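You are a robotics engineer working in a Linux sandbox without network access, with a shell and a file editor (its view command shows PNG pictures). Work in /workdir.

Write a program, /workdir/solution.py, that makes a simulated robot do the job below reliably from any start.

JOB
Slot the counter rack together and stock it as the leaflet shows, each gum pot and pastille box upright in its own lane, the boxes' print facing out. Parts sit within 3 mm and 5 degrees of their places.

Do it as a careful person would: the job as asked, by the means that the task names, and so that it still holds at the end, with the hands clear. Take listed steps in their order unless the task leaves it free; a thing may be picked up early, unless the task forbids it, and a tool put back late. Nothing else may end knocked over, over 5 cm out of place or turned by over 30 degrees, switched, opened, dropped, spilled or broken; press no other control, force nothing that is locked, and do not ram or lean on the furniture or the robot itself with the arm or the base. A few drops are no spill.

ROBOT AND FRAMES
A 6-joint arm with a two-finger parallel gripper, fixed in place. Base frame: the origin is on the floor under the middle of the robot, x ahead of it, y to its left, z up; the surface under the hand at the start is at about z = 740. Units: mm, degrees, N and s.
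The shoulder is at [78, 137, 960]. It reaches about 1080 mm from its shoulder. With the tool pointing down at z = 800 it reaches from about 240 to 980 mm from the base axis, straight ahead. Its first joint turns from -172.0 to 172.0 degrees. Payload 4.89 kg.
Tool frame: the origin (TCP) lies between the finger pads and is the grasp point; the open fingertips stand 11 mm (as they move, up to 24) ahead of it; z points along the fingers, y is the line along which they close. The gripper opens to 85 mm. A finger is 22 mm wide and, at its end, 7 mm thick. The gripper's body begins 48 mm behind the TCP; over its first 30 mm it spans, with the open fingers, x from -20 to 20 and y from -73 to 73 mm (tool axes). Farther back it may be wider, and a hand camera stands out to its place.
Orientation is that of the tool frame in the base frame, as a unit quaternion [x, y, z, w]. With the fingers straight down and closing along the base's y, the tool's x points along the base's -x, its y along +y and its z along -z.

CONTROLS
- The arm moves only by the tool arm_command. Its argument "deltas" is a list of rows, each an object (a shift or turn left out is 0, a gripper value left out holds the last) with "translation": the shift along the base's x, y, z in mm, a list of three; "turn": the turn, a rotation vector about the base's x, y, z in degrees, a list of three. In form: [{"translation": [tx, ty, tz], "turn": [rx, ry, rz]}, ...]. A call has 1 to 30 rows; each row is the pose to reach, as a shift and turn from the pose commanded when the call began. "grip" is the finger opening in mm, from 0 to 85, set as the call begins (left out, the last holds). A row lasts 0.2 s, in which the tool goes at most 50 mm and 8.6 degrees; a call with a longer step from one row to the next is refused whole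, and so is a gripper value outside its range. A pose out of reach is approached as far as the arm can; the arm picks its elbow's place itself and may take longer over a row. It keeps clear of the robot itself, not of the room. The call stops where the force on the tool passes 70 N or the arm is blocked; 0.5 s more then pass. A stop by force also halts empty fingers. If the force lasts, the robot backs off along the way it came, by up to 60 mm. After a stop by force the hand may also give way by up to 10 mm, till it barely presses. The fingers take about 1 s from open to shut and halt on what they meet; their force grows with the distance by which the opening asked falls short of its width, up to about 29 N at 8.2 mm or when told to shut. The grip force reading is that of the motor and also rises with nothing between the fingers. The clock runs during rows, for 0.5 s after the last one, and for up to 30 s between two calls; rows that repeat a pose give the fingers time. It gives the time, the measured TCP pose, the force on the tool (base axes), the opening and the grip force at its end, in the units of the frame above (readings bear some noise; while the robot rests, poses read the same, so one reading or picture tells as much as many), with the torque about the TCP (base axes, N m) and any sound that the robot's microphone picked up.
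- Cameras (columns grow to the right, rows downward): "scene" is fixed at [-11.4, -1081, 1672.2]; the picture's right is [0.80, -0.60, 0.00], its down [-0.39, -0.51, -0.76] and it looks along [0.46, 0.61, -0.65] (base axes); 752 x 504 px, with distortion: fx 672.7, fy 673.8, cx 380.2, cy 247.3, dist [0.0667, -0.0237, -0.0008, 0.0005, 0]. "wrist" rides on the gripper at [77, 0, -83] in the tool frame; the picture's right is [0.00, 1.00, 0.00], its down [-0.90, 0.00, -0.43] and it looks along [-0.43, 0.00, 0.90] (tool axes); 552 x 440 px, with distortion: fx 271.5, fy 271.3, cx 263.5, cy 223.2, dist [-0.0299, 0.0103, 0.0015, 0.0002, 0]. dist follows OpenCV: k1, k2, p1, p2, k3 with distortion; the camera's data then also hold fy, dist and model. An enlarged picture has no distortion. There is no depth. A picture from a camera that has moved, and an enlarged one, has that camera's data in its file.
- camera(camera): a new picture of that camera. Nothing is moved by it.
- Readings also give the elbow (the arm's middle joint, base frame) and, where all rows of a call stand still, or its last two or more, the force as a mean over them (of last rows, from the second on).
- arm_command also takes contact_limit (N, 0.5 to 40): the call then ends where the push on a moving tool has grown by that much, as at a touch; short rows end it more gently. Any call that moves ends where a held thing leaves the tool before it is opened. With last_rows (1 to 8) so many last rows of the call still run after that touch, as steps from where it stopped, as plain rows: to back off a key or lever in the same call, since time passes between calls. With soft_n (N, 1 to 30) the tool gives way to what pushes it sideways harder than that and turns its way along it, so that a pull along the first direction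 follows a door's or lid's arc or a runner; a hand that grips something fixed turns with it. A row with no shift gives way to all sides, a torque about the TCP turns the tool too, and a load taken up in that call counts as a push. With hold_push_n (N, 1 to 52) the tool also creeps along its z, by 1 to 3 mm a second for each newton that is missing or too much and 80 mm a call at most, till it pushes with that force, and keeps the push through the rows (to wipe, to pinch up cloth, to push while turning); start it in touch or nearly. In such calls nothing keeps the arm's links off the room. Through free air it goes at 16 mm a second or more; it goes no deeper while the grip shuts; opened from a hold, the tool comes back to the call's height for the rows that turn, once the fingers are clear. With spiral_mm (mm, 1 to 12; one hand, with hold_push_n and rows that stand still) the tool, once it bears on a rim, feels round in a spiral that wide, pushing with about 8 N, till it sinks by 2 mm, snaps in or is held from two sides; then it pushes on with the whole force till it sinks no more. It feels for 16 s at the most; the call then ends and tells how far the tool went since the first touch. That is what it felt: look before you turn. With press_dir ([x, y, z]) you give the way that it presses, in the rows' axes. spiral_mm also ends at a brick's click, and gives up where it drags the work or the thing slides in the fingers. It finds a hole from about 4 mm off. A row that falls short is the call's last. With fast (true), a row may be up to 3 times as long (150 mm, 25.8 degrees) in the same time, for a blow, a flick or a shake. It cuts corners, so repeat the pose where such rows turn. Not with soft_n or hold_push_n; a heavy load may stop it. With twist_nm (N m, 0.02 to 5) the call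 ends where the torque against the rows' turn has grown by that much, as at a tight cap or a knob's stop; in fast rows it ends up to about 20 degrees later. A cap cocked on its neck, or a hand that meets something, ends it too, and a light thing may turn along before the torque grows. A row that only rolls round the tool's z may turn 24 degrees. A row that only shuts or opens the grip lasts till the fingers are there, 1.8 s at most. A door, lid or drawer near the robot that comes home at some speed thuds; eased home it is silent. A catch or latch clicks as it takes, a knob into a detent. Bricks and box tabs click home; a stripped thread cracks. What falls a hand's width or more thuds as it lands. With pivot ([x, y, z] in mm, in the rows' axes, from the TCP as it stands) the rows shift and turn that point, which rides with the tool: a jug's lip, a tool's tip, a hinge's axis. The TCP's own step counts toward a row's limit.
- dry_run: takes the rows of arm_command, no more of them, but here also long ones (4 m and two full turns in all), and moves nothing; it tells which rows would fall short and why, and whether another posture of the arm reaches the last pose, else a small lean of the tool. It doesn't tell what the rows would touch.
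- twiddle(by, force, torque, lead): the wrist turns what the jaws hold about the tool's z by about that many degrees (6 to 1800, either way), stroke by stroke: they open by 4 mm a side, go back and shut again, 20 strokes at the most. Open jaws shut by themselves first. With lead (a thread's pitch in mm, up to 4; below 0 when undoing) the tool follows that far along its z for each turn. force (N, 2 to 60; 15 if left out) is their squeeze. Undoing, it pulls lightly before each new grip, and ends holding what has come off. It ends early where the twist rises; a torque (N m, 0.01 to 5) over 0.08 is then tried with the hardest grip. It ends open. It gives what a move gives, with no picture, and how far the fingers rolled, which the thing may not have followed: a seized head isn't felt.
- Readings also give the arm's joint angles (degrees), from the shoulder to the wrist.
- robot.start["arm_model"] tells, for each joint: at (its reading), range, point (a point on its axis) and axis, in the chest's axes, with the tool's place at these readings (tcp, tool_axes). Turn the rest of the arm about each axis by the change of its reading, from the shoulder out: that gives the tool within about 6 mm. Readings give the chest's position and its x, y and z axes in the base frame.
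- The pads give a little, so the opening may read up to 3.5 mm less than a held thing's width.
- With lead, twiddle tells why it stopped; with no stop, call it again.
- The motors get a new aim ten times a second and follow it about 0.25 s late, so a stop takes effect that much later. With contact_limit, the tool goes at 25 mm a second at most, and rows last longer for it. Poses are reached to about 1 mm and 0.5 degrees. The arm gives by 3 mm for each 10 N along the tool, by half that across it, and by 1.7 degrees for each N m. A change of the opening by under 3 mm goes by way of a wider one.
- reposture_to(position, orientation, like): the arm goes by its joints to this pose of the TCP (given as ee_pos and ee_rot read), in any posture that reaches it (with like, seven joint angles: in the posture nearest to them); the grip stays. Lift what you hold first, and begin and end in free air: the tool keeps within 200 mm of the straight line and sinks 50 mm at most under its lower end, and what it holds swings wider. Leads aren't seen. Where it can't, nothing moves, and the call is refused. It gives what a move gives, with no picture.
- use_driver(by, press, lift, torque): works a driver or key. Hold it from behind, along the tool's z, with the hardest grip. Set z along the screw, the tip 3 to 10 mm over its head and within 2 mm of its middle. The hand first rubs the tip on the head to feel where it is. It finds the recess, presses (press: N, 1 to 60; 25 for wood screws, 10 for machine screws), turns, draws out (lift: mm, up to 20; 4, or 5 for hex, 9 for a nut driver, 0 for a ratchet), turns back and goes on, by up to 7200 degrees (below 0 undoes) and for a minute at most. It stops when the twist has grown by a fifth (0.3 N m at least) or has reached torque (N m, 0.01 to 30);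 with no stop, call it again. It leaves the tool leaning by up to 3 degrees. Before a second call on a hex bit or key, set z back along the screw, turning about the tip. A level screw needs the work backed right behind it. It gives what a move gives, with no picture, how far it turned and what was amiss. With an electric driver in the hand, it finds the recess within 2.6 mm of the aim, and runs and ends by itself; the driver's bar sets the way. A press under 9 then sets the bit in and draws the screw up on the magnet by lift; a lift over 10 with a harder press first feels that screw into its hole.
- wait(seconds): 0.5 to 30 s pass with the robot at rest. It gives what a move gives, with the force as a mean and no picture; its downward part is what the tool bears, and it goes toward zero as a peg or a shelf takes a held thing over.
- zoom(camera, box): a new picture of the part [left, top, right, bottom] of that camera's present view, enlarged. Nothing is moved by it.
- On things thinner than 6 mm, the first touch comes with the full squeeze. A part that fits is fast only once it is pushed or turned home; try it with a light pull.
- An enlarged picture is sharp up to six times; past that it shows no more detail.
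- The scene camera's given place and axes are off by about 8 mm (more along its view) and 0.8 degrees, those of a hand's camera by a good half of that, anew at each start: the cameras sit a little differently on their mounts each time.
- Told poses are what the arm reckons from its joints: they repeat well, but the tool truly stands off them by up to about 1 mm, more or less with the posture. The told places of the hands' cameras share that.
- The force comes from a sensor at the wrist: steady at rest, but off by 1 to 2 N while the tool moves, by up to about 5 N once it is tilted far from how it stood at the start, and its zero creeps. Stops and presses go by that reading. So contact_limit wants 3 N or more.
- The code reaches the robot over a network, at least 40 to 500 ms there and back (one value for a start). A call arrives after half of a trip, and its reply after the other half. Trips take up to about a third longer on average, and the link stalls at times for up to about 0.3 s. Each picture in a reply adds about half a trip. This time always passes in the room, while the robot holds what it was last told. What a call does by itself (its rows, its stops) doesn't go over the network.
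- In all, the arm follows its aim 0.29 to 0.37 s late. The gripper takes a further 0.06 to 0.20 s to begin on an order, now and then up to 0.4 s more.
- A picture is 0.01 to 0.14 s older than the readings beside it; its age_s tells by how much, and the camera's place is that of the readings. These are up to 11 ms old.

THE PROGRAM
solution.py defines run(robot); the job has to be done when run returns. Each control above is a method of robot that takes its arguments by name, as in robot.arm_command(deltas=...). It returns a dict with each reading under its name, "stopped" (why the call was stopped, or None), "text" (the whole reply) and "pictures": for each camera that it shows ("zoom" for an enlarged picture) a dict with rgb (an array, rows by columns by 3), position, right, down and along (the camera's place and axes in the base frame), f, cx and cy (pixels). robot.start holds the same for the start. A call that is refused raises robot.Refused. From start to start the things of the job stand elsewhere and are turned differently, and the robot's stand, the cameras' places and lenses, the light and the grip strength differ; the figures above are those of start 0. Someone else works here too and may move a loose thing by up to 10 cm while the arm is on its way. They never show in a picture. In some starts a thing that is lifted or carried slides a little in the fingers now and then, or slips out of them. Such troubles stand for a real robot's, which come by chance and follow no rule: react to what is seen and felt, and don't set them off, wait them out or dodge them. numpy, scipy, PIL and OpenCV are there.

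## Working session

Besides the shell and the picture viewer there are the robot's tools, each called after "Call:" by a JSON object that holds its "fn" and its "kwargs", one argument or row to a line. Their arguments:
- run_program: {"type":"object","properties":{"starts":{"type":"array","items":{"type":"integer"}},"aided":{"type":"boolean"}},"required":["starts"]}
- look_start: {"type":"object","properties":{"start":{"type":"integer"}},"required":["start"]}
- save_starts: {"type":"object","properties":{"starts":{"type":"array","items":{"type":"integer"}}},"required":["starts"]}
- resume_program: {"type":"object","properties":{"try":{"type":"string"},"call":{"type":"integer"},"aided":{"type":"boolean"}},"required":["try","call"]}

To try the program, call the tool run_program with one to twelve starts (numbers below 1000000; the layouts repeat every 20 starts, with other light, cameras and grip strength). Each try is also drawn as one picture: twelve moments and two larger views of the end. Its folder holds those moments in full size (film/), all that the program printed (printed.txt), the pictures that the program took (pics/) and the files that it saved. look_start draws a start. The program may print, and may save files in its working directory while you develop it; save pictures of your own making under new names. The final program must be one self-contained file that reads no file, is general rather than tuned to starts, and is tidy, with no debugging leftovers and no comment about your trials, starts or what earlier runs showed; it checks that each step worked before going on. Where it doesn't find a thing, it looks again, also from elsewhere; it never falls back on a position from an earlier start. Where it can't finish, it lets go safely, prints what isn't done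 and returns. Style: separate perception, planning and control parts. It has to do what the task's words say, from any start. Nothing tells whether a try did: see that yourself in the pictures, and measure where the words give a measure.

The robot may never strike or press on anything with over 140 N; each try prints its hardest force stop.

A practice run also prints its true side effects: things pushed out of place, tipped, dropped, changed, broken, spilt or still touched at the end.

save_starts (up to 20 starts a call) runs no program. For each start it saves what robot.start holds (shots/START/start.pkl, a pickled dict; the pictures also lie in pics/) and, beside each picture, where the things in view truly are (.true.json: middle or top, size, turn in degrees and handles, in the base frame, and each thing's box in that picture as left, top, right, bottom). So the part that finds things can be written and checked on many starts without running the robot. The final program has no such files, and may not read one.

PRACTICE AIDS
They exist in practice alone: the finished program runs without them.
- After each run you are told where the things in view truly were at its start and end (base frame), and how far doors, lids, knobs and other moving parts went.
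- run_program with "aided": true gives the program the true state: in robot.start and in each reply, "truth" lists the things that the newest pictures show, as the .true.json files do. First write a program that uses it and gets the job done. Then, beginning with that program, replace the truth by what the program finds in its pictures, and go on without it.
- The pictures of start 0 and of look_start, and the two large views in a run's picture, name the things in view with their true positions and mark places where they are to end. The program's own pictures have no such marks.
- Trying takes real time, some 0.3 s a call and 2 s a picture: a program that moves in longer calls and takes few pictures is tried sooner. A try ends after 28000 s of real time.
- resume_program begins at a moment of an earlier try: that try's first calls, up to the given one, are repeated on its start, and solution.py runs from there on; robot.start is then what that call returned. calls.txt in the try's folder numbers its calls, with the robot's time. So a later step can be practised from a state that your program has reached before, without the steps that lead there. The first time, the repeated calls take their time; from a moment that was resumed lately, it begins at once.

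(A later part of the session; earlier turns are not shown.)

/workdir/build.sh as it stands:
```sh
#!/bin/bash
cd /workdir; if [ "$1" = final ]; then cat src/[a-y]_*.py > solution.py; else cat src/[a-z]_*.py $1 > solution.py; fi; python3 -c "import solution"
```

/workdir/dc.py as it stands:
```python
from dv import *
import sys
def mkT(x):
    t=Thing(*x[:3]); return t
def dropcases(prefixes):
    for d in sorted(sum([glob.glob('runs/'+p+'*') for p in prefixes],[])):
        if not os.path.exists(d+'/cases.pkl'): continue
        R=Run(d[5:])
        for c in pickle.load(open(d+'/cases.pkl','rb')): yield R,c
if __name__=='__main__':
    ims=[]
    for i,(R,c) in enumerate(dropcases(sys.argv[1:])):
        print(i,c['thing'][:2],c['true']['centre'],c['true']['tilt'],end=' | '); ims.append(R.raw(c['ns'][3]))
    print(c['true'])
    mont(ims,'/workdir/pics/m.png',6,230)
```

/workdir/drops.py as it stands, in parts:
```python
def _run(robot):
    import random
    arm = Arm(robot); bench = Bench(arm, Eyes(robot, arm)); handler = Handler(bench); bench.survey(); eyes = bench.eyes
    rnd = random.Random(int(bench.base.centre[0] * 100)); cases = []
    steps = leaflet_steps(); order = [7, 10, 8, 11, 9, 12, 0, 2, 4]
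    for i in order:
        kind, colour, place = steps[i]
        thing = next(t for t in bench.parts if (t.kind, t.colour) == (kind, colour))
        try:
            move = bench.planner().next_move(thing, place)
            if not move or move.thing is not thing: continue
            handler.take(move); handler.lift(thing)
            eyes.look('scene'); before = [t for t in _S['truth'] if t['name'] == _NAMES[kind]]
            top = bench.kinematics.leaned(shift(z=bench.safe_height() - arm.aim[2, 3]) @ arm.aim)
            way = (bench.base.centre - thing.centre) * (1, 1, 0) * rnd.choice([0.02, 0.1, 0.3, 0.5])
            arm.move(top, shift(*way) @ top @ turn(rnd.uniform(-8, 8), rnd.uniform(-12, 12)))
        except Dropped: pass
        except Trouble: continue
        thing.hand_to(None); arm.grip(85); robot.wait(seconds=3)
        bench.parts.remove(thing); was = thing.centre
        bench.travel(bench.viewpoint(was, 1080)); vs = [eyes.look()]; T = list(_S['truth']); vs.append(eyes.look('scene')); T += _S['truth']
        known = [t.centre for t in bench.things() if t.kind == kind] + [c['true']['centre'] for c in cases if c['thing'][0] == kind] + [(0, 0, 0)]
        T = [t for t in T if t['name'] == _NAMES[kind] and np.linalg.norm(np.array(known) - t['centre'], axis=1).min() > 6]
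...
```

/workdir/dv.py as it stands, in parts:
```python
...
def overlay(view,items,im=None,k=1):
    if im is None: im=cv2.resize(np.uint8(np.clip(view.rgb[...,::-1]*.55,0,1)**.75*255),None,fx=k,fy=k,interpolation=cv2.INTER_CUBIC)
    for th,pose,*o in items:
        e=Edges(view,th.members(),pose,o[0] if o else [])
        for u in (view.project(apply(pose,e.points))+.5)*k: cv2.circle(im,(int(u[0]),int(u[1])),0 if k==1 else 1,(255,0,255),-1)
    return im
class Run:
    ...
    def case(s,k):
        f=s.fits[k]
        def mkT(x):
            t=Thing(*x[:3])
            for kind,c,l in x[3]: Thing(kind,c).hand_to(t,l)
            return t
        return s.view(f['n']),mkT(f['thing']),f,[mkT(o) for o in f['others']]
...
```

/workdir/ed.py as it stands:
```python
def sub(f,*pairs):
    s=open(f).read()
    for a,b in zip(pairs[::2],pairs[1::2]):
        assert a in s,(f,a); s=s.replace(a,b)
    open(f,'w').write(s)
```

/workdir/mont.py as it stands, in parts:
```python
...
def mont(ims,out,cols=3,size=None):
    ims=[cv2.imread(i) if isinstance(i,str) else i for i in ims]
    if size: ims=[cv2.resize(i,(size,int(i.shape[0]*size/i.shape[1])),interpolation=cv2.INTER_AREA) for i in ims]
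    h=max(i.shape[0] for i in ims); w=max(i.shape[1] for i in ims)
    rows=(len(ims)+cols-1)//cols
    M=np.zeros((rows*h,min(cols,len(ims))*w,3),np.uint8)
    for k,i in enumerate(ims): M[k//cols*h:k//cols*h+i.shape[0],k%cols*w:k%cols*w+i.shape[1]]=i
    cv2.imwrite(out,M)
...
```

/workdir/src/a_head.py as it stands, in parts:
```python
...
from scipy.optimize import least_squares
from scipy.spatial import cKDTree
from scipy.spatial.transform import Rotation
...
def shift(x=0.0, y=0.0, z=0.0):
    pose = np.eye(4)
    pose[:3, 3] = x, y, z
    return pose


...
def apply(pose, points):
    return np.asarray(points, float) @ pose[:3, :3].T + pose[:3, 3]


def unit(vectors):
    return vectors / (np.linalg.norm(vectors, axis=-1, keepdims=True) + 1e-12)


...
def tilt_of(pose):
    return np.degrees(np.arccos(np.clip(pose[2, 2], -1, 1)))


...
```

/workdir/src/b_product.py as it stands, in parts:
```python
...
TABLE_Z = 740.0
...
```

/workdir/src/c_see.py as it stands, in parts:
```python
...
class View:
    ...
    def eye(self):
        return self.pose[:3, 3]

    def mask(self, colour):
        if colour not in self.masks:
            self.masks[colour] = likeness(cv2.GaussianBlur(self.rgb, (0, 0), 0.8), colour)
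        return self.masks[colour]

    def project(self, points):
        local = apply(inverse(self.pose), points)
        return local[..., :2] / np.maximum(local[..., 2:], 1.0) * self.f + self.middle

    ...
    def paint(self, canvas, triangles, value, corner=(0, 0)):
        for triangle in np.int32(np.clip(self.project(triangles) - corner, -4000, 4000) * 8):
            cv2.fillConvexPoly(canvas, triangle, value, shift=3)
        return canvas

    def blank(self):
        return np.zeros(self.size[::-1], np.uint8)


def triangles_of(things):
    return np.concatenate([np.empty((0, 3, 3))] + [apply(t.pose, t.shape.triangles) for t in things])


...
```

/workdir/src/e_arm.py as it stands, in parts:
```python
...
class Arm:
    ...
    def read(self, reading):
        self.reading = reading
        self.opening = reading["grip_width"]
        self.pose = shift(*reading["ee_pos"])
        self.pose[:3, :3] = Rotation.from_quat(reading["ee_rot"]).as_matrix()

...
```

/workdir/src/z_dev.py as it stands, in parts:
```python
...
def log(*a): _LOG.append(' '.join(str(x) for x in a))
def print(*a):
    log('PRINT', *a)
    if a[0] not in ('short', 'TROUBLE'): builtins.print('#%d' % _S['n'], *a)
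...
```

View /workdir/pics/m.png

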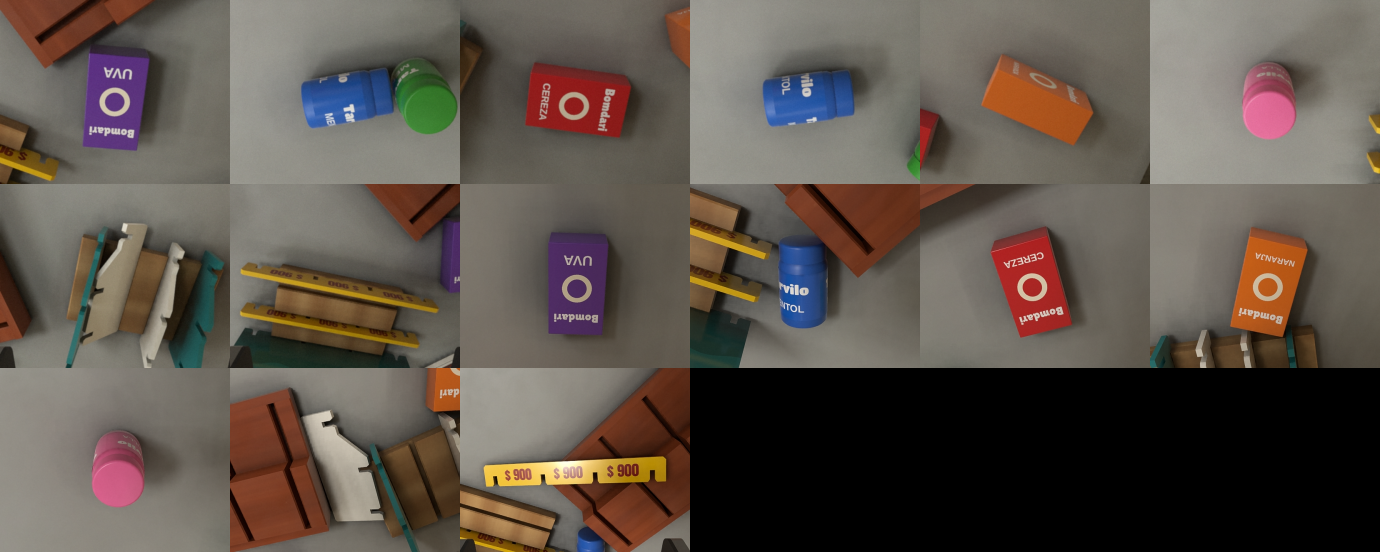

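```bash
cd /workdir
cat > src/c_tumble.py <<'E'


def evidence(view, thing, others):
    """For each pixel, how much it speaks for (up to 1) or against (down to -1) the thing being seen there."""
    scale = view.scale(thing.centre)
    if thing.colour == "white":
        value = cv2.GaussianBlur(view.rgb.min(2), (0, 0), 0.8)
        table = np.percentile(value[view.mask("white") > 0.05], 60) if view.mask("white").max() > 0.05 else 1.0
        alike = (view.mask("white") > 0.3) * np.clip((value / table - 1.1) / 0.2, 0, 1)
    else:
        alike = np.minimum(2 * view.mask(thing.colour), 1)
    alike = cv2.morphologyEx(np.float32(alike), cv2.MORPH_CLOSE, np.ones((2 * int(4 * scale) + 1,) * 2))
    behind = view.paint(view.blank(), triangles_of(others), 1)
    twins = view.paint(view.blank(), np.r_[view.hand, triangles_of(t for t in others if t.colour == thing.colour)], 1)
    twins = cv2.dilate(twins, np.ones((2 * int(scale) + 3,) * 2))
    return (alike - (1 - alike) * np.float32(np.where(behind, 0.4, 0.8))) * (1 - twins)


def silhouette_poses(views, thing, others, count=1500):
    """Poses near a thing's rough place, turned any way, at which it covers the most evidence in all the views."""
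    shape, random = thing.shape, np.random.default_rng(0)
    hull = ConvexHull(shape.vertices - shape.middle)
    corners, faces = hull.points[hull.vertices], hull.points[hull.simplices]
    areas = np.linalg.norm(np.cross(faces[:, 1] - faces[:, 0], faces[:, 2] - faces[:, 0]), axis=1)
    maps = [evidence(view, thing, others) for view in views]

    def merit(turns, centres):
        total = 0.0
        for view, image in zip(views, blurred):
            pixels = np.int32(np.clip(view.project(points @ turns.transpose(0, 2, 1) + centres[:, None]) + 0.5,
                                      0, view.size - 1))
            facing = np.abs((unit(view.eye - centres)[:, None] @ turns)[:, 0] @ normals.T)
            total = total + (image[pixels[..., 1], pixels[..., 0]] * facing).sum(1)
        return total

    def resting(turns, centres):
        lowest = (turns[:, 2] @ corners.T).min(1)
        return np.c_[centres[:, :2], np.clip(centres[:, 2] + lowest, TABLE_Z, TABLE_Z + 110) - lowest]

    turns = Rotation.random(count, random).as_matrix()
    centres = resting(turns, thing.centre + random.normal(0, 15, (count, 3)))
    for blur in (10.0, 6.0, 3.0, 1.5):
        chosen = np.searchsorted(areas.cumsum() / areas.sum(), np.arange(0.0001, 1, len(turns) / count / 60))
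        points = (faces[chosen] * random.dirichlet([1, 1, 1], len(chosen))[:, :, None]).sum(1)
        normals = hull.equations[chosen, :3]
        blurred = [cv2.GaussianBlur(m, (0, 0), 0.6 * blur * view.scale(thing.centre)) for view, m in zip(views, maps)]
        merits = merit(turns, centres)
        for _ in range(25):
            steps = random.normal(0, 1, (len(turns), 6)) * random.uniform(0.1, 1, (len(turns), 1)) * blur
            levers = np.linalg.norm(np.abs(corners).max(0) * (1 - np.eye(3)), axis=1)
            new_turns = turns @ Rotation.from_rotvec(2 * steps[:, 3:] / levers).as_matrix()
            new_centres = resting(new_turns, centres + steps[:, :3])
            new_merits = merit(new_turns, new_centres)
            better = new_merits > merits
            turns[better], centres[better], merits[better] = new_turns[better], new_centres[better], new_merits[better]
        best = np.argsort(-merits)[:len(turns) // 3]
        turns, centres = turns[best], centres[best]
    poses = []
    for rotation, centre in zip(turns, centres):
        pose = shift(*centre)
        pose[:3, :3] = rotation
        if all(cKDTree(apply(other, corners)).query(apply(pose, corners))[0].max() > 8 for other in poses):
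            poses.append(pose)
    return [pose @ shift(*-shape.middle) for pose in poses[:3]]
E
sed -i 's/from scipy.spatial import cKDTree/from scipy.spatial import ConvexHull, cKDTree/' src/a_head.py
cat > t11.py <<'E'
from dc import *
ims=[]
for i,(R,c) in enumerate(dropcases(['020'])):
    if i==3: continue
    t=mkT(c['thing']); o=[mkT(x) for x in c['others']]; vs=[R.view(n) for n in c['ns'][2:]]
    t.pose=shift(*(np.r_[c['true']['centre'][:2],760]+(8,-8,0)-t.shape.middle)); t0=time.process_time()
    ps=silhouette_poses(vs,t,o)
    print(i,t.name,c['true']['tilt'],'%.1fs'%(time.process_time()-t0),*[(apply(p,t.shape.middle)-c['true']['centre']).round(1).tolist()+[round(tilt_of(p))] for p in ps])
    if i in (1,4,6,7,13,14):
        ims+=[overlay(vs[1],[(t,ps[0],o)])]+[cv2.cvtColor(np.uint8(evidence(v,t,o)*127+127),cv2.COLOR_GRAY2BGR) for v in vs]
mont(ims,'/workdir/pics/m.png',5,230)
E
OMP_NUM_THREADS=1 python3 t11.py
```

```text
0 purple box 90 2.2s [0.5, 0.4, 0.3, 90]
1 blue pot 90 2.1s [0.0, -0.8, 1.0, 88] [-0.7, -1.5, 0.3, 91]
2 red box 90 2.1s [0.6, 0.2, 1.5, 91]
4 orange box 90 2.1s [0.4, -0.2, 0.7, 89]
5 pink pot 0 2.1s [-0.1, -0.9, -0.9, 179]
6 white divider 41 2.2s [28.4, 35.9, 31.0, 73] [33.4, 31.9, 29.1, 78] [24.8, 35.4, 29.2, 133]
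7 yellow rail 0 2.2s [-0.6, -1.4, 0.7, 2] [0.0, -0.5, 0.3, 4] [4.2, 1.5, -2.1, 1]
8 purple box 90 2.2s [1.2, -1.4, 3.5, 91]
9 blue pot 90 2.2s [0.4, -1.1, 1.8, 87] [0.8, -1.4, 1.2, 93]
10 red box 90 2.2s [-0.4, -1.2, 1.7, 92]
11 orange box 90 2.1s [2.7, 0.6, 2.0, 92] [1.8, 1.2, 4.1, 89]
12 pink pot 0 2.1s [-1.6, -1.2, -0.8, 179]
13 white divider 68 2.1s [-5.6, 7.3, 14.3, 35] [-6.0, 8.2, 17.3, 40] [-6.5, 8.3, 15.8, 34]
14 yellow rail 104 2.3s [2.1, 2.4, -1.6, 104] [4.1, 2.9, -4.9, 72] [5.5, 8.4, 0.0, 78]
```

View /workdir/pics/m.png

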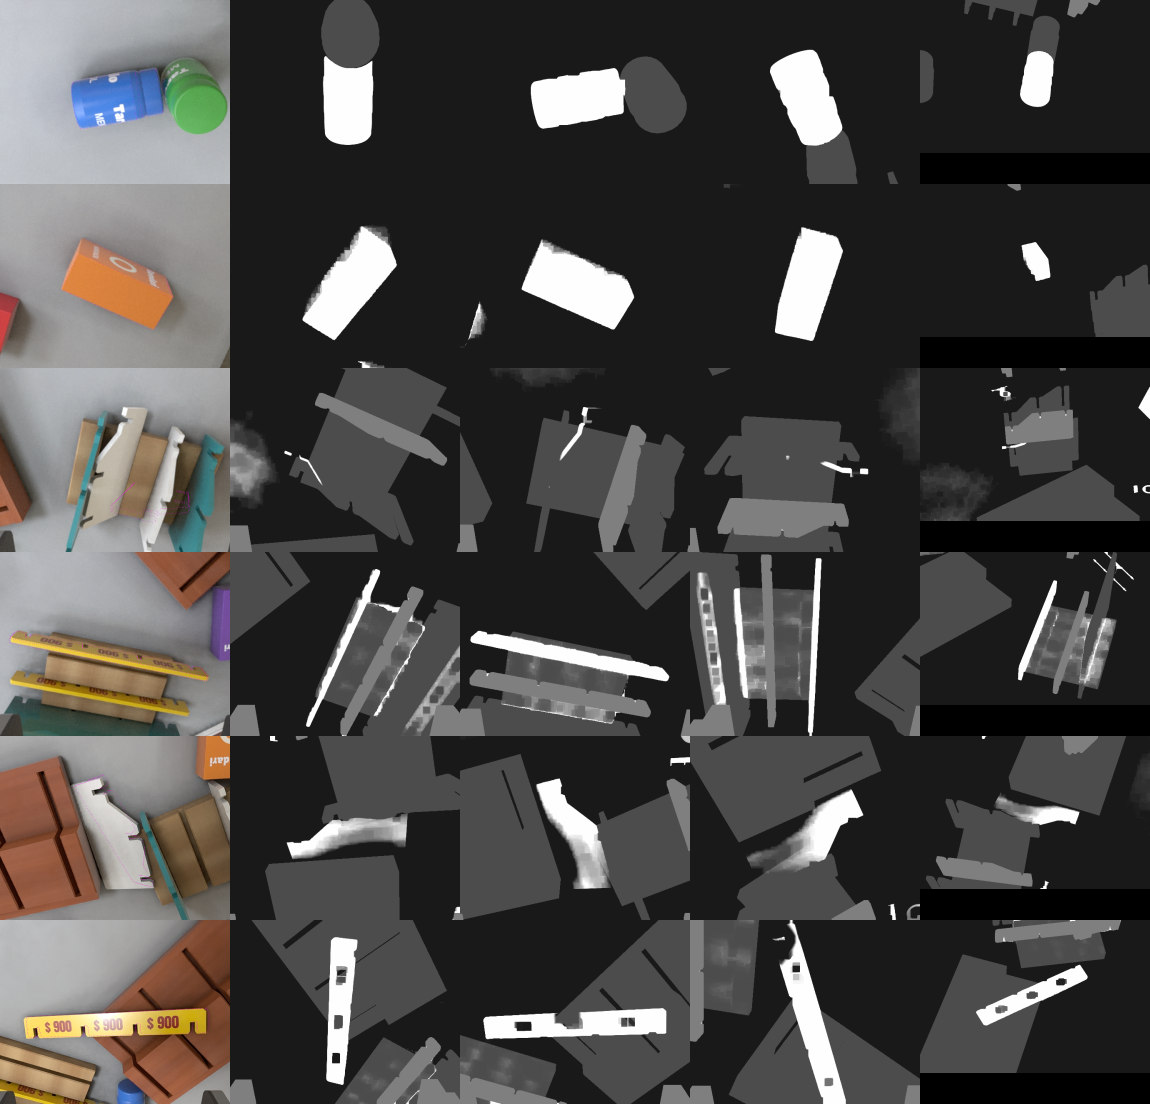

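```bash
cd /workdir && python3 - <<'E'
from ed import sub
sub('drops.py','order = [7, 10, 8, 11, 9, 12, 0, 2, 4]','order = [0, 4, 2, 6]','[0.02, 0.1, 0.3, 0.5]','[0.05, 0.15, 0.3, 0.45, 0.6]')
E
./build.sh drops.py
```

```text
(no output)
```

Call:
{"fn": "run_program", "kwargs": {
  "starts": [5,6,8,15,18],
  "aided": true
}}

```text
start 5: the program ran to its end; ended at 182 s after 106 calls; force stops 0; side effects: none; picture: runs/021_start5/film.png
truly, at the start (base frame, mm): rack base middle [606.0, -167.0, 761.0], turned 156.0 degrees; side panel middle [626.0, 132.0, 795.0], turned 1.0 degrees; lane divider middle [628.0, 56.0, 778.0], turned 1.0 degrees; lane divider middle [627.0, 94.0, 778.0], turned 1.0 degrees; side panel middle [628.0, 18.0, 795.0], turned 1.0 degrees; price rail middle [756.0, -336.0, 762.0], turned -7.0 degrees; price rail middle [751.0, -374.0, 762.0], turned -7.0 degrees; header board middle [746.0, -412.0, 813.0], turned -7.0 degrees; gum pot middle [870.0, -592.0, 775.0], turned 175.0 degrees; gum pot middle [478.0, -449.0, 775.0], turned -61.0 degrees; gum pot middle [849.0, -516.0, 775.0], turned 31.0 degrees; pastille box middle [840.0, -92.0, 780.0], turned 3.0 degrees; pastille box middle [773.0, 198.0, 780.0], turned -17.0 degrees; pastille box middle [861.0, 47.0, 780.0], turned 97.0 degrees; grooved stand middle [627.0, 75.0, 749.0], turned -89.0 degrees
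truly, at the end (base frame, mm): rack base middle [606.0, -167.0, 761.0], turned 156.0 degrees; side panel middle [626.0, 132.0, 795.0], turned 1.0 degrees; lane divider middle [632.0, 74.0, 779.0], turned 1.0 degrees; lane divider middle [627.0, 96.0, 779.0], turned 1.0 degrees; side panel middle [609.0, -36.0, 787.0], turned 1.0 degrees; price rail middle [744.0, -329.0, 772.0], turned -7.0 degrees; price rail middle [746.0, -373.0, 762.0], turned -7.0 degrees; header board middle [723.0, -448.0, 757.0], turned -8.0 degrees; gum pot middle [870.0, -592.0, 775.0], turned 175.0 degrees; gum pot middle [478.0, -449.0, 775.0], turned -61.0 degrees; gum pot middle [854.0, -517.0, 775.0], turned 29.0 degrees; pastille box middle [840.0, -92.0, 780.0], turned 3.0 degrees; pastille box middle [773.0, 198.0, 780.0], turned -17.0 degrees; pastille box middle [861.0, 47.0, 780.0], turned 97.0 degrees; grooved stand middle [751.0, -374.0, 749.0], turned -97.0 degrees

start 6: the program ran to its end; ended at 223 s after 104 calls; force stops 0; side effects: none; picture: runs/021_start6/film.png
truly, at the start (base frame, mm): rack base middle [692.0, -329.0, 761.0], turned 82.0 degrees; side panel middle [419.0, -47.0, 795.0], turned 20.0 degrees; lane divider middle [445.0, -118.0, 778.0], turned 20.0 degrees; lane divider middle [432.0, -82.0, 778.0], turned 20.0 degrees; side panel middle [458.0, -154.0, 795.0], turned 20.0 degrees; price rail middle [620.0, -500.0, 762.0], turned 1.0 degrees; price rail middle [620.0, -538.0, 762.0], turned 1.0 degrees; header board middle [621.0, -576.0, 813.0], turned 1.0 degrees; gum pot middle [552.0, -720.0, 775.0], turned -64.0 degrees; gum pot middle [465.0, -598.0, 775.0], turned -97.0 degrees; gum pot middle [518.0,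 -388.0, 775.0], turned -94.0 degrees; pastille box middle [719.0, -134.0, 780.0], turned 130.0 degrees; pastille box middle [747.0, -43.0, 780.0], turned 19.0 degrees; pastille box middle [488.0, 53.0, 780.0], turned 174.0 degrees; grooved stand middle [438.0, -100.0, 749.0], turned -70.0 degrees
truly, at the end (base frame, mm): rack base middle [692.0, -329.0, 761.0], turned 82.0 degrees; side panel middle [419.0, -47.0, 795.0], turned 20.0 degrees; lane divider middle [556.0, -239.0, 742.0], turned 30.0 degrees; lane divider middle [432.0, -82.0, 778.0], turned 20.0 degrees; side panel middle [519.0, -289.0, 746.0], turned 23.0 degrees; price rail middle [629.0, -419.0, 785.0], turned 6.0 degrees; price rail middle [620.0, -537.0, 762.0], turned 1.0 degrees; header board middle [612.0, -581.0, 813.0], turned 1.0 degrees; gum pot middle [552.0, -720.0, 775.0], turned -64.0 degrees; gum pot middle [465.0, -598.0, 775.0], turned -97.0 degrees; gum pot middle [518.0, -388.0, 775.0], turned -94.0 degrees; pastille box middle [719.0, -134.0, 780.0], turned 130.0 degrees; pastille box middle [747.0, -43.0, 780.0], turned 19.0 degrees; pastille box middle [488.0, 53.0, 780.0], turned 174.0 degrees; grooved stand middle [620.0, -537.0, 749.0], turned -89.0 degrees; leaflet middle [936.0, -392.0, 873.0], turned -85.0 degrees

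start 8: the program ran to its end; ended at 143 s after 85 calls; force stops 0; side effects: none; picture: runs/021_start8/film.png
truly, at the start (base frame, mm): rack base middle [650.0, -131.0, 761.0], turned -174.0 degrees; side panel middle [597.0, 122.0, 795.0], turned -6.0 degrees; lane divider middle [589.0, 47.0, 778.0], turned -6.0 degrees; lane divider middle [593.0, 85.0, 778.0], turned -6.0 degrees; side panel middle [585.0, 9.0, 795.0], turned -6.0 degrees; price rail middle [715.0, -282.0, 762.0], turned -6.0 degrees; price rail middle [711.0, -319.0, 762.0], turned -6.0 degrees; header board middle [707.0, -357.0, 813.0], turned -6.0 degrees; gum pot middle [442.0, -542.0, 775.0], turned -115.0 degrees; gum pot middle [640.0, -663.0, 775.0], turned -49.0 degrees; gum pot middle [447.0, -434.0, 775.0], turned 88.0 degrees; pastille box middle [421.0, 179.0, 780.0], turned 157.0 degrees; pastille box middle [776.0, 121.0, 780.0], turned -145.0 degrees; pastille box middle [704.0, 204.0, 780.0], turned -121.0 degrees; grooved stand middle [591.0, 66.0, 749.0], turned -96.0 degrees
truly, at the end (base frame, mm): rack base middle [650.0, -131.0, 761.0], turned -174.0 degrees; side panel middle [597.0, 123.0, 795.0], turned -6.0 degrees; lane divider middle [604.0, -25.0, 757.0], turned -2.0 degrees; lane divider middle [593.0, 85.0, 778.0], turned -6.0 degrees; side panel middle [585.0, 13.0, 795.0], turned -6.0 degrees; price rail middle [675.0, -185.0, 797.0], turned -5.0 degrees; price rail middle [694.0, -317.0, 762.0], turned -6.0 degrees; header board middle [637.0, -381.0, 758.0], turned -5.0 degrees; gum pot middle [442.0, -542.0, 775.0], turned -115.0 degrees; gum pot middle [640.0, -663.0, 775.0], turned -49.0 degrees; gum pot middle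 [447.0, -434.0, 775.0], turned 88.0 degrees; pastille box middle [421.0, 179.0, 780.0], turned 157.0 degrees; pastille box middle [776.0, 121.0, 780.0], turned -145.0 degrees; pastille box middle [704.0, 204.0, 780.0], turned -121.0 degrees; grooved stand middle [711.0, -319.0, 749.0], turned -96.0 degrees; leaflet middle [952.0, -163.0, 873.0], turned -92.0 degrees

start 15: the program ran to its end; ended at 189 s after 104 calls; force stops 0; side effects: none; picture: runs/021_start15/film.png
truly, at the start (base frame, mm): rack base middle [700.0, -148.0, 761.0], turned -2.0 degrees; side panel middle [553.0, 176.0, 795.0], turned -14.0 degrees; lane divider middle [535.0, 103.0, 778.0], turned -14.0 degrees; lane divider middle [544.0, 139.0, 778.0], turned -14.0 degrees; side panel middle [526.0, 66.0, 795.0], turned -14.0 degrees; price rail middle [588.0, -319.0, 762.0], turned 13.0 degrees; price rail middle [596.0, -356.0, 762.0], turned 13.0 degrees; header board middle [605.0, -393.0, 813.0], turned 13.0 degrees; gum pot middle [401.0, -509.0, 775.0], turned 58.0 degrees; gum pot middle [758.0, -448.0, 775.0], turned -156.0 degrees; gum pot middle [477.0, -574.0, 775.0], turned 33.0 degrees; pastille box middle [507.0, -13.0, 780.0], turned -37.0 degrees; pastille box middle [669.0, -4.0, 780.0], turned -114.0 degrees; pastille box middle [779.0, -14.0, 780.0], turned 35.0 degrees; grooved stand middle [596.0, -356.0, 749.0], turned -77.0 degrees
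truly, at the end (base frame, mm): rack base middle [700.0, -147.0, 761.0], turned -2.0 degrees; side panel middle [553.0, 176.0, 795.0], turned -14.0 degrees; lane divider middle [599.0, -50.0, 764.0], turned -2.0 degrees; lane divider middle [544.0, 139.0, 778.0], turned -14.0 degrees; side panel middle [586.0, -13.0, 763.0], turned -7.0 degrees; price rail middle [680.0, -254.0, 742.0], turned 4.0 degrees; price rail middle [596.0, -360.0, 762.0], turned 11.0 degrees; header board middle [642.0, -221.0, 760.0], turned -2.0 degrees; gum pot middle [401.0, -509.0, 775.0], turned 58.0 degrees; gum pot middle [758.0, -448.0, 775.0], turned -156.0 degrees; gum pot middle [477.0, -574.0, 775.0], turned 33.0 degrees; pastille box middle [507.0, -13.0, 780.0], turned -37.0 degrees; pastille box middle [672.0, -6.0, 780.0], turned -107.0 degrees; pastille box middle [779.0, -14.0, 780.0], turned 35.0 degrees; grooved stand middle [596.0, -360.0, 749.0], turned -79.0 degrees; leaflet middle [961.0, -172.0, 873.0], turned -87.0 degrees

start 18: the program ran to its end; ended at 175 s after 104 calls; force stops 0; side effects: none; picture: runs/021_start18/film.png
truly, at the start (base frame, mm): rack base middle [531.0, -221.0, 761.0], turned -179.0 degrees; side panel middle [441.0, 35.0, 795.0], turned 33.0 degrees; lane divider middle [483.0, -29.0, 778.0], turned 33.0 degrees; lane divider middle [462.0, 3.0, 778.0], turned 33.0 degrees; side panel middle [504.0, -60.0, 795.0], turned 33.0 degrees; price rail middle [561.0, -348.0, 762.0], turned 9.0 degrees; price rail middle [567.0, -385.0, 762.0], turned 9.0 degrees; header board middle [573.0, -423.0, 813.0], turned 9.0 degrees; gum pot middle [654.0, -607.0, 775.0], turned -81.0 degrees; gum pot middle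 [787.0, -503.0, 775.0], turned -62.0 degrees; gum pot middle [525.0, -504.0, 775.0], turned -110.0 degrees; pastille box middle [613.0, 247.0, 780.0], turned -47.0 degrees; pastille box middle [631.0, 32.0, 780.0], turned 79.0 degrees; pastille box middle [676.0, -94.0, 780.0], turned -9.0 degrees; grooved stand middle [472.0, -13.0, 749.0], turned -57.0 degrees; leaflet middle [882.0, -206.0, 873.0], turned -86.0 degrees
truly, at the end (base frame, mm): rack base middle [531.0, -221.0, 761.0], turned -179.0 degrees; side panel middle [441.0, 35.0, 795.0], turned 33.0 degrees; lane divider middle [523.0, -105.0, 754.0], turned 13.0 degrees; lane divider middle [462.0, 3.0, 778.0], turned 33.0 degrees; side panel middle [506.0, -66.0, 766.0], turned 22.0 degrees; price rail middle [555.0, -340.0, 772.0], turned 9.0 degrees; price rail middle [567.0, -385.0, 762.0], turned 9.0 degrees; header board middle [588.0, -413.0, 823.0], turned 8.0 degrees; gum pot middle [654.0, -607.0, 775.0], turned -81.0 degrees; gum pot middle [787.0, -503.0, 775.0], turned -62.0 degrees; gum pot middle [525.0, -504.0, 775.0], turned -110.0 degrees; pastille box middle [613.0, 247.0, 780.0], turned -47.0 degrees; pastille box middle [631.0, 32.0, 780.0], turned 79.0 degrees; grooved stand middle [566.0, -386.0, 749.0], turned -81.0 degrees; leaflet middle [882.0, -206.0, 873.0], turned -86.0 degrees
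```

```bash
cd /workdir; python3 dc.py 021
```

```text
0 ('divider', 'white') [605.0, -40.0, 771.0] 0 | 1 ('rail', 'yellow') [681.0, -254.0, 742.0] 90 | 2 ('side panel', 'teal') [585.0, -13.0, 763.0] 64 | 3 ('header', 'teal') [642.0, -221.0, 760.0] 77 | 4 ('divider', 'white') [521.0, -101.0, 758.0] 78 | 5 ('rail', 'yellow') [555.0, -340.0, 772.0] 0 | 6 ('side panel', 'teal') [506.0, -66.0, 766.0] 92 | 7 ('header', 'teal') [588.0, -413.0, 823.0] 0 | 8 ('divider', 'white') [632.0, 74.0, 779.0] 41 | 9 ('rail', 'yellow') [744.0, -329.0, 772.0] 0 | 10 ('side panel', 'teal') [609.0, -36.0, 787.0] 0 | 11 ('header', 'teal') [723.0, -448.0, 757.0] 102 | 12 ('divider', 'white') [557.0, -239.0, 742.0] 90 | 13 ('rail', 'yellow') [629.0, -419.0, 785.0] 90 | 14 ('side panel', 'teal') [519.0, -289.0, 746.0] 96 | 15 ('header', 'teal') [612.0, -581.0, 813.0] 5 | 16 ('divider', 'white') [604.0, -25.0, 757.0] 61 | 17 ('rail', 'yellow') [675.0, -185.0, 797.0] 0 | 18 ('header', 'teal') [637.0, -381.0, 758.0] 103 | {'name': 'header board', 'centre': [637.0, -381.0, 758.0], 'size': [224.0, 5.0, 130.0], 'yaw': -5.0, 'tilt': 103, 'foot_top_z': [740.0, 776.0]}
```

View /workdir/pics/m.png

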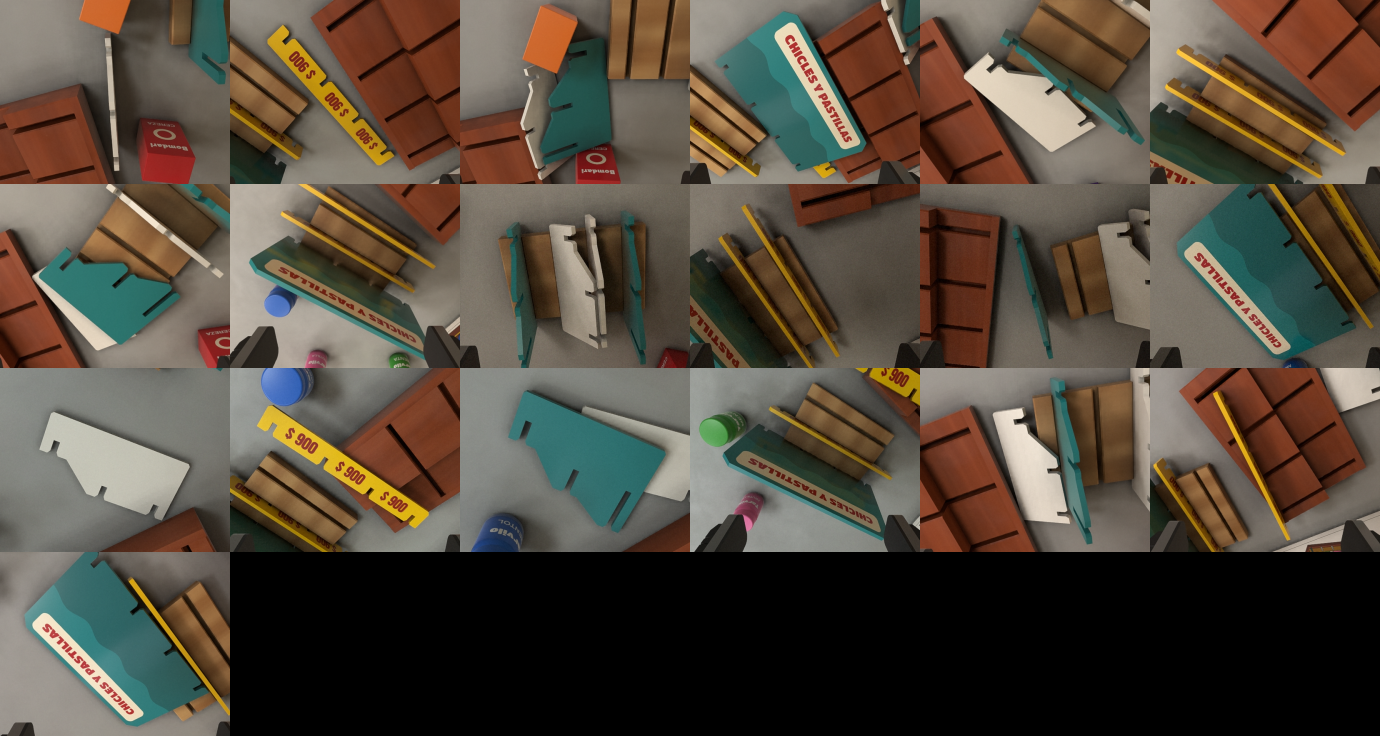

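```bash
cd /workdir && python3 - <<'E'
s=open('src/c_tumble.py').read()
a=s.index('def evidence'); b=s.index('def silhouette_poses')
s=s[:a]+'''def whiteness(view, scale, backed):
    """How well pixels match white plastic: pale, and brighter than the table or in front of a coloured thing."""
    pale = np.clip(view.mask("white") * 4, 0, 1)
    level = np.log(cv2.GaussianBlur(view.rgb.mean(2), (0, 0), 0.8) + 0.05)
    around = cv2.GaussianBlur(level * pale, (0, 0), 10 * scale) / (cv2.GaussianBlur(pale, (0, 0), 10 * scale) + 1e-3)
    table = np.median(np.r_[level[pale > 0.5], 0])
    return pale * np.clip(0.25 + (level - around) / 0.15 + np.maximum(level - table - 0.12, 0) / 0.25 + backed, 0, 1)


def evidence(view, thing, others):
    """For each pixel, how much it speaks for (up to 1) or against (down to -1) the thing being seen there."""
    def square(mm):
        return np.ones((2 * int(mm * scale) + 3,) * 2)

    scale = view.scale(thing.centre)
    known = view.paint(view.blank(), triangles_of(others), 1)
    twins = view.paint(view.blank(), np.r_[view.hand, triangles_of(t for t in others if t.colour == thing.colour)], 1)
    if thing.colour == "white":
        alike = whiteness(view, scale, cv2.erode(known, square(1.5)))
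    else:
        alike = cv2.morphologyEx(np.minimum(2 * view.mask(thing.colour), 1), cv2.MORPH_CLOSE,
                                 square(16 if thing.kind == "header" else 4))
    return np.float32((alike - (1 - alike) * (0.8 - 0.4 * known)) * (1 - cv2.dilate(twins, square(1))))


'''+s[b:]
open('src/c_tumble.py','w').write(s)
E
cat > t11.py <<'E'
from dc import *
ims=[]
for i,(R,c) in enumerate(dropcases(['020','021'])):
    if c['thing'][0]!='divider': continue
    t=mkT(c['thing']); o=[mkT(x) for x in c['others']]; vs=[R.view(n) for n in c['ns'][2:]]
    t.pose=shift(*(np.r_[c['true']['centre'][:2],760]+(8,-8,0)-t.shape.middle)); t0=time.process_time()
    ps=silhouette_poses(vs,t,o)
    print(i,t.name,c['true']['tilt'],'%.1fs'%(time.process_time()-t0),*[(apply(p,t.shape.middle)-c['true']['centre']).round(1).tolist()+[round(tilt_of(p))] for p in ps])
    ims+=[overlay(vs[1],[(t,ps[0],o)])]+[cv2.cvtColor(np.uint8(evidence(v,t,o)*127+127),cv2.COLOR_GRAY2BGR) for v in vs+[R.view(c['ns'][0])]]
mont(ims,'/workdir/pics/m.png',6,200)
E
OMP_NUM_THREADS=1 python3 t11.py
```

```text
6 white divider 41 2.4s [0.7, -0.7, -1.7, 39] [5.7, -4.1, -3.3, 39] [4.0, -5.4, -12.4, 52]
13 white divider 68 2.5s [-1.6, 4.8, 10.7, 42] [-1.5, 7.2, 11.0, 44] [-1.3, 6.5, 15.9, 40]
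15 white divider 0 3.1s [-120.8, -45.7, 7.9, 122] [-102.1, -36.7, 19.1, 131] [-97.6, -60.9, 27.6, 92]
19 white divider 78 2.7s [0.9, 0.0, 1.5, 76] [1.4, -1.6, -3.3, 74]
23 white divider 41 2.9s [3.0, 5.0, -3.9, 47] [-1.5, 5.0, 1.5, 44] [4.7, 4.4, -8.9, 129]
27 white divider 90 3.0s [-0.7, -0.1, 2.5, 91] [-0.4, 0.1, 5.8, 86] [-0.9, -0.1, 7.8, 79]
31 white divider 61 3.2s [-0.5, 1.0, 4.2, 52]
```

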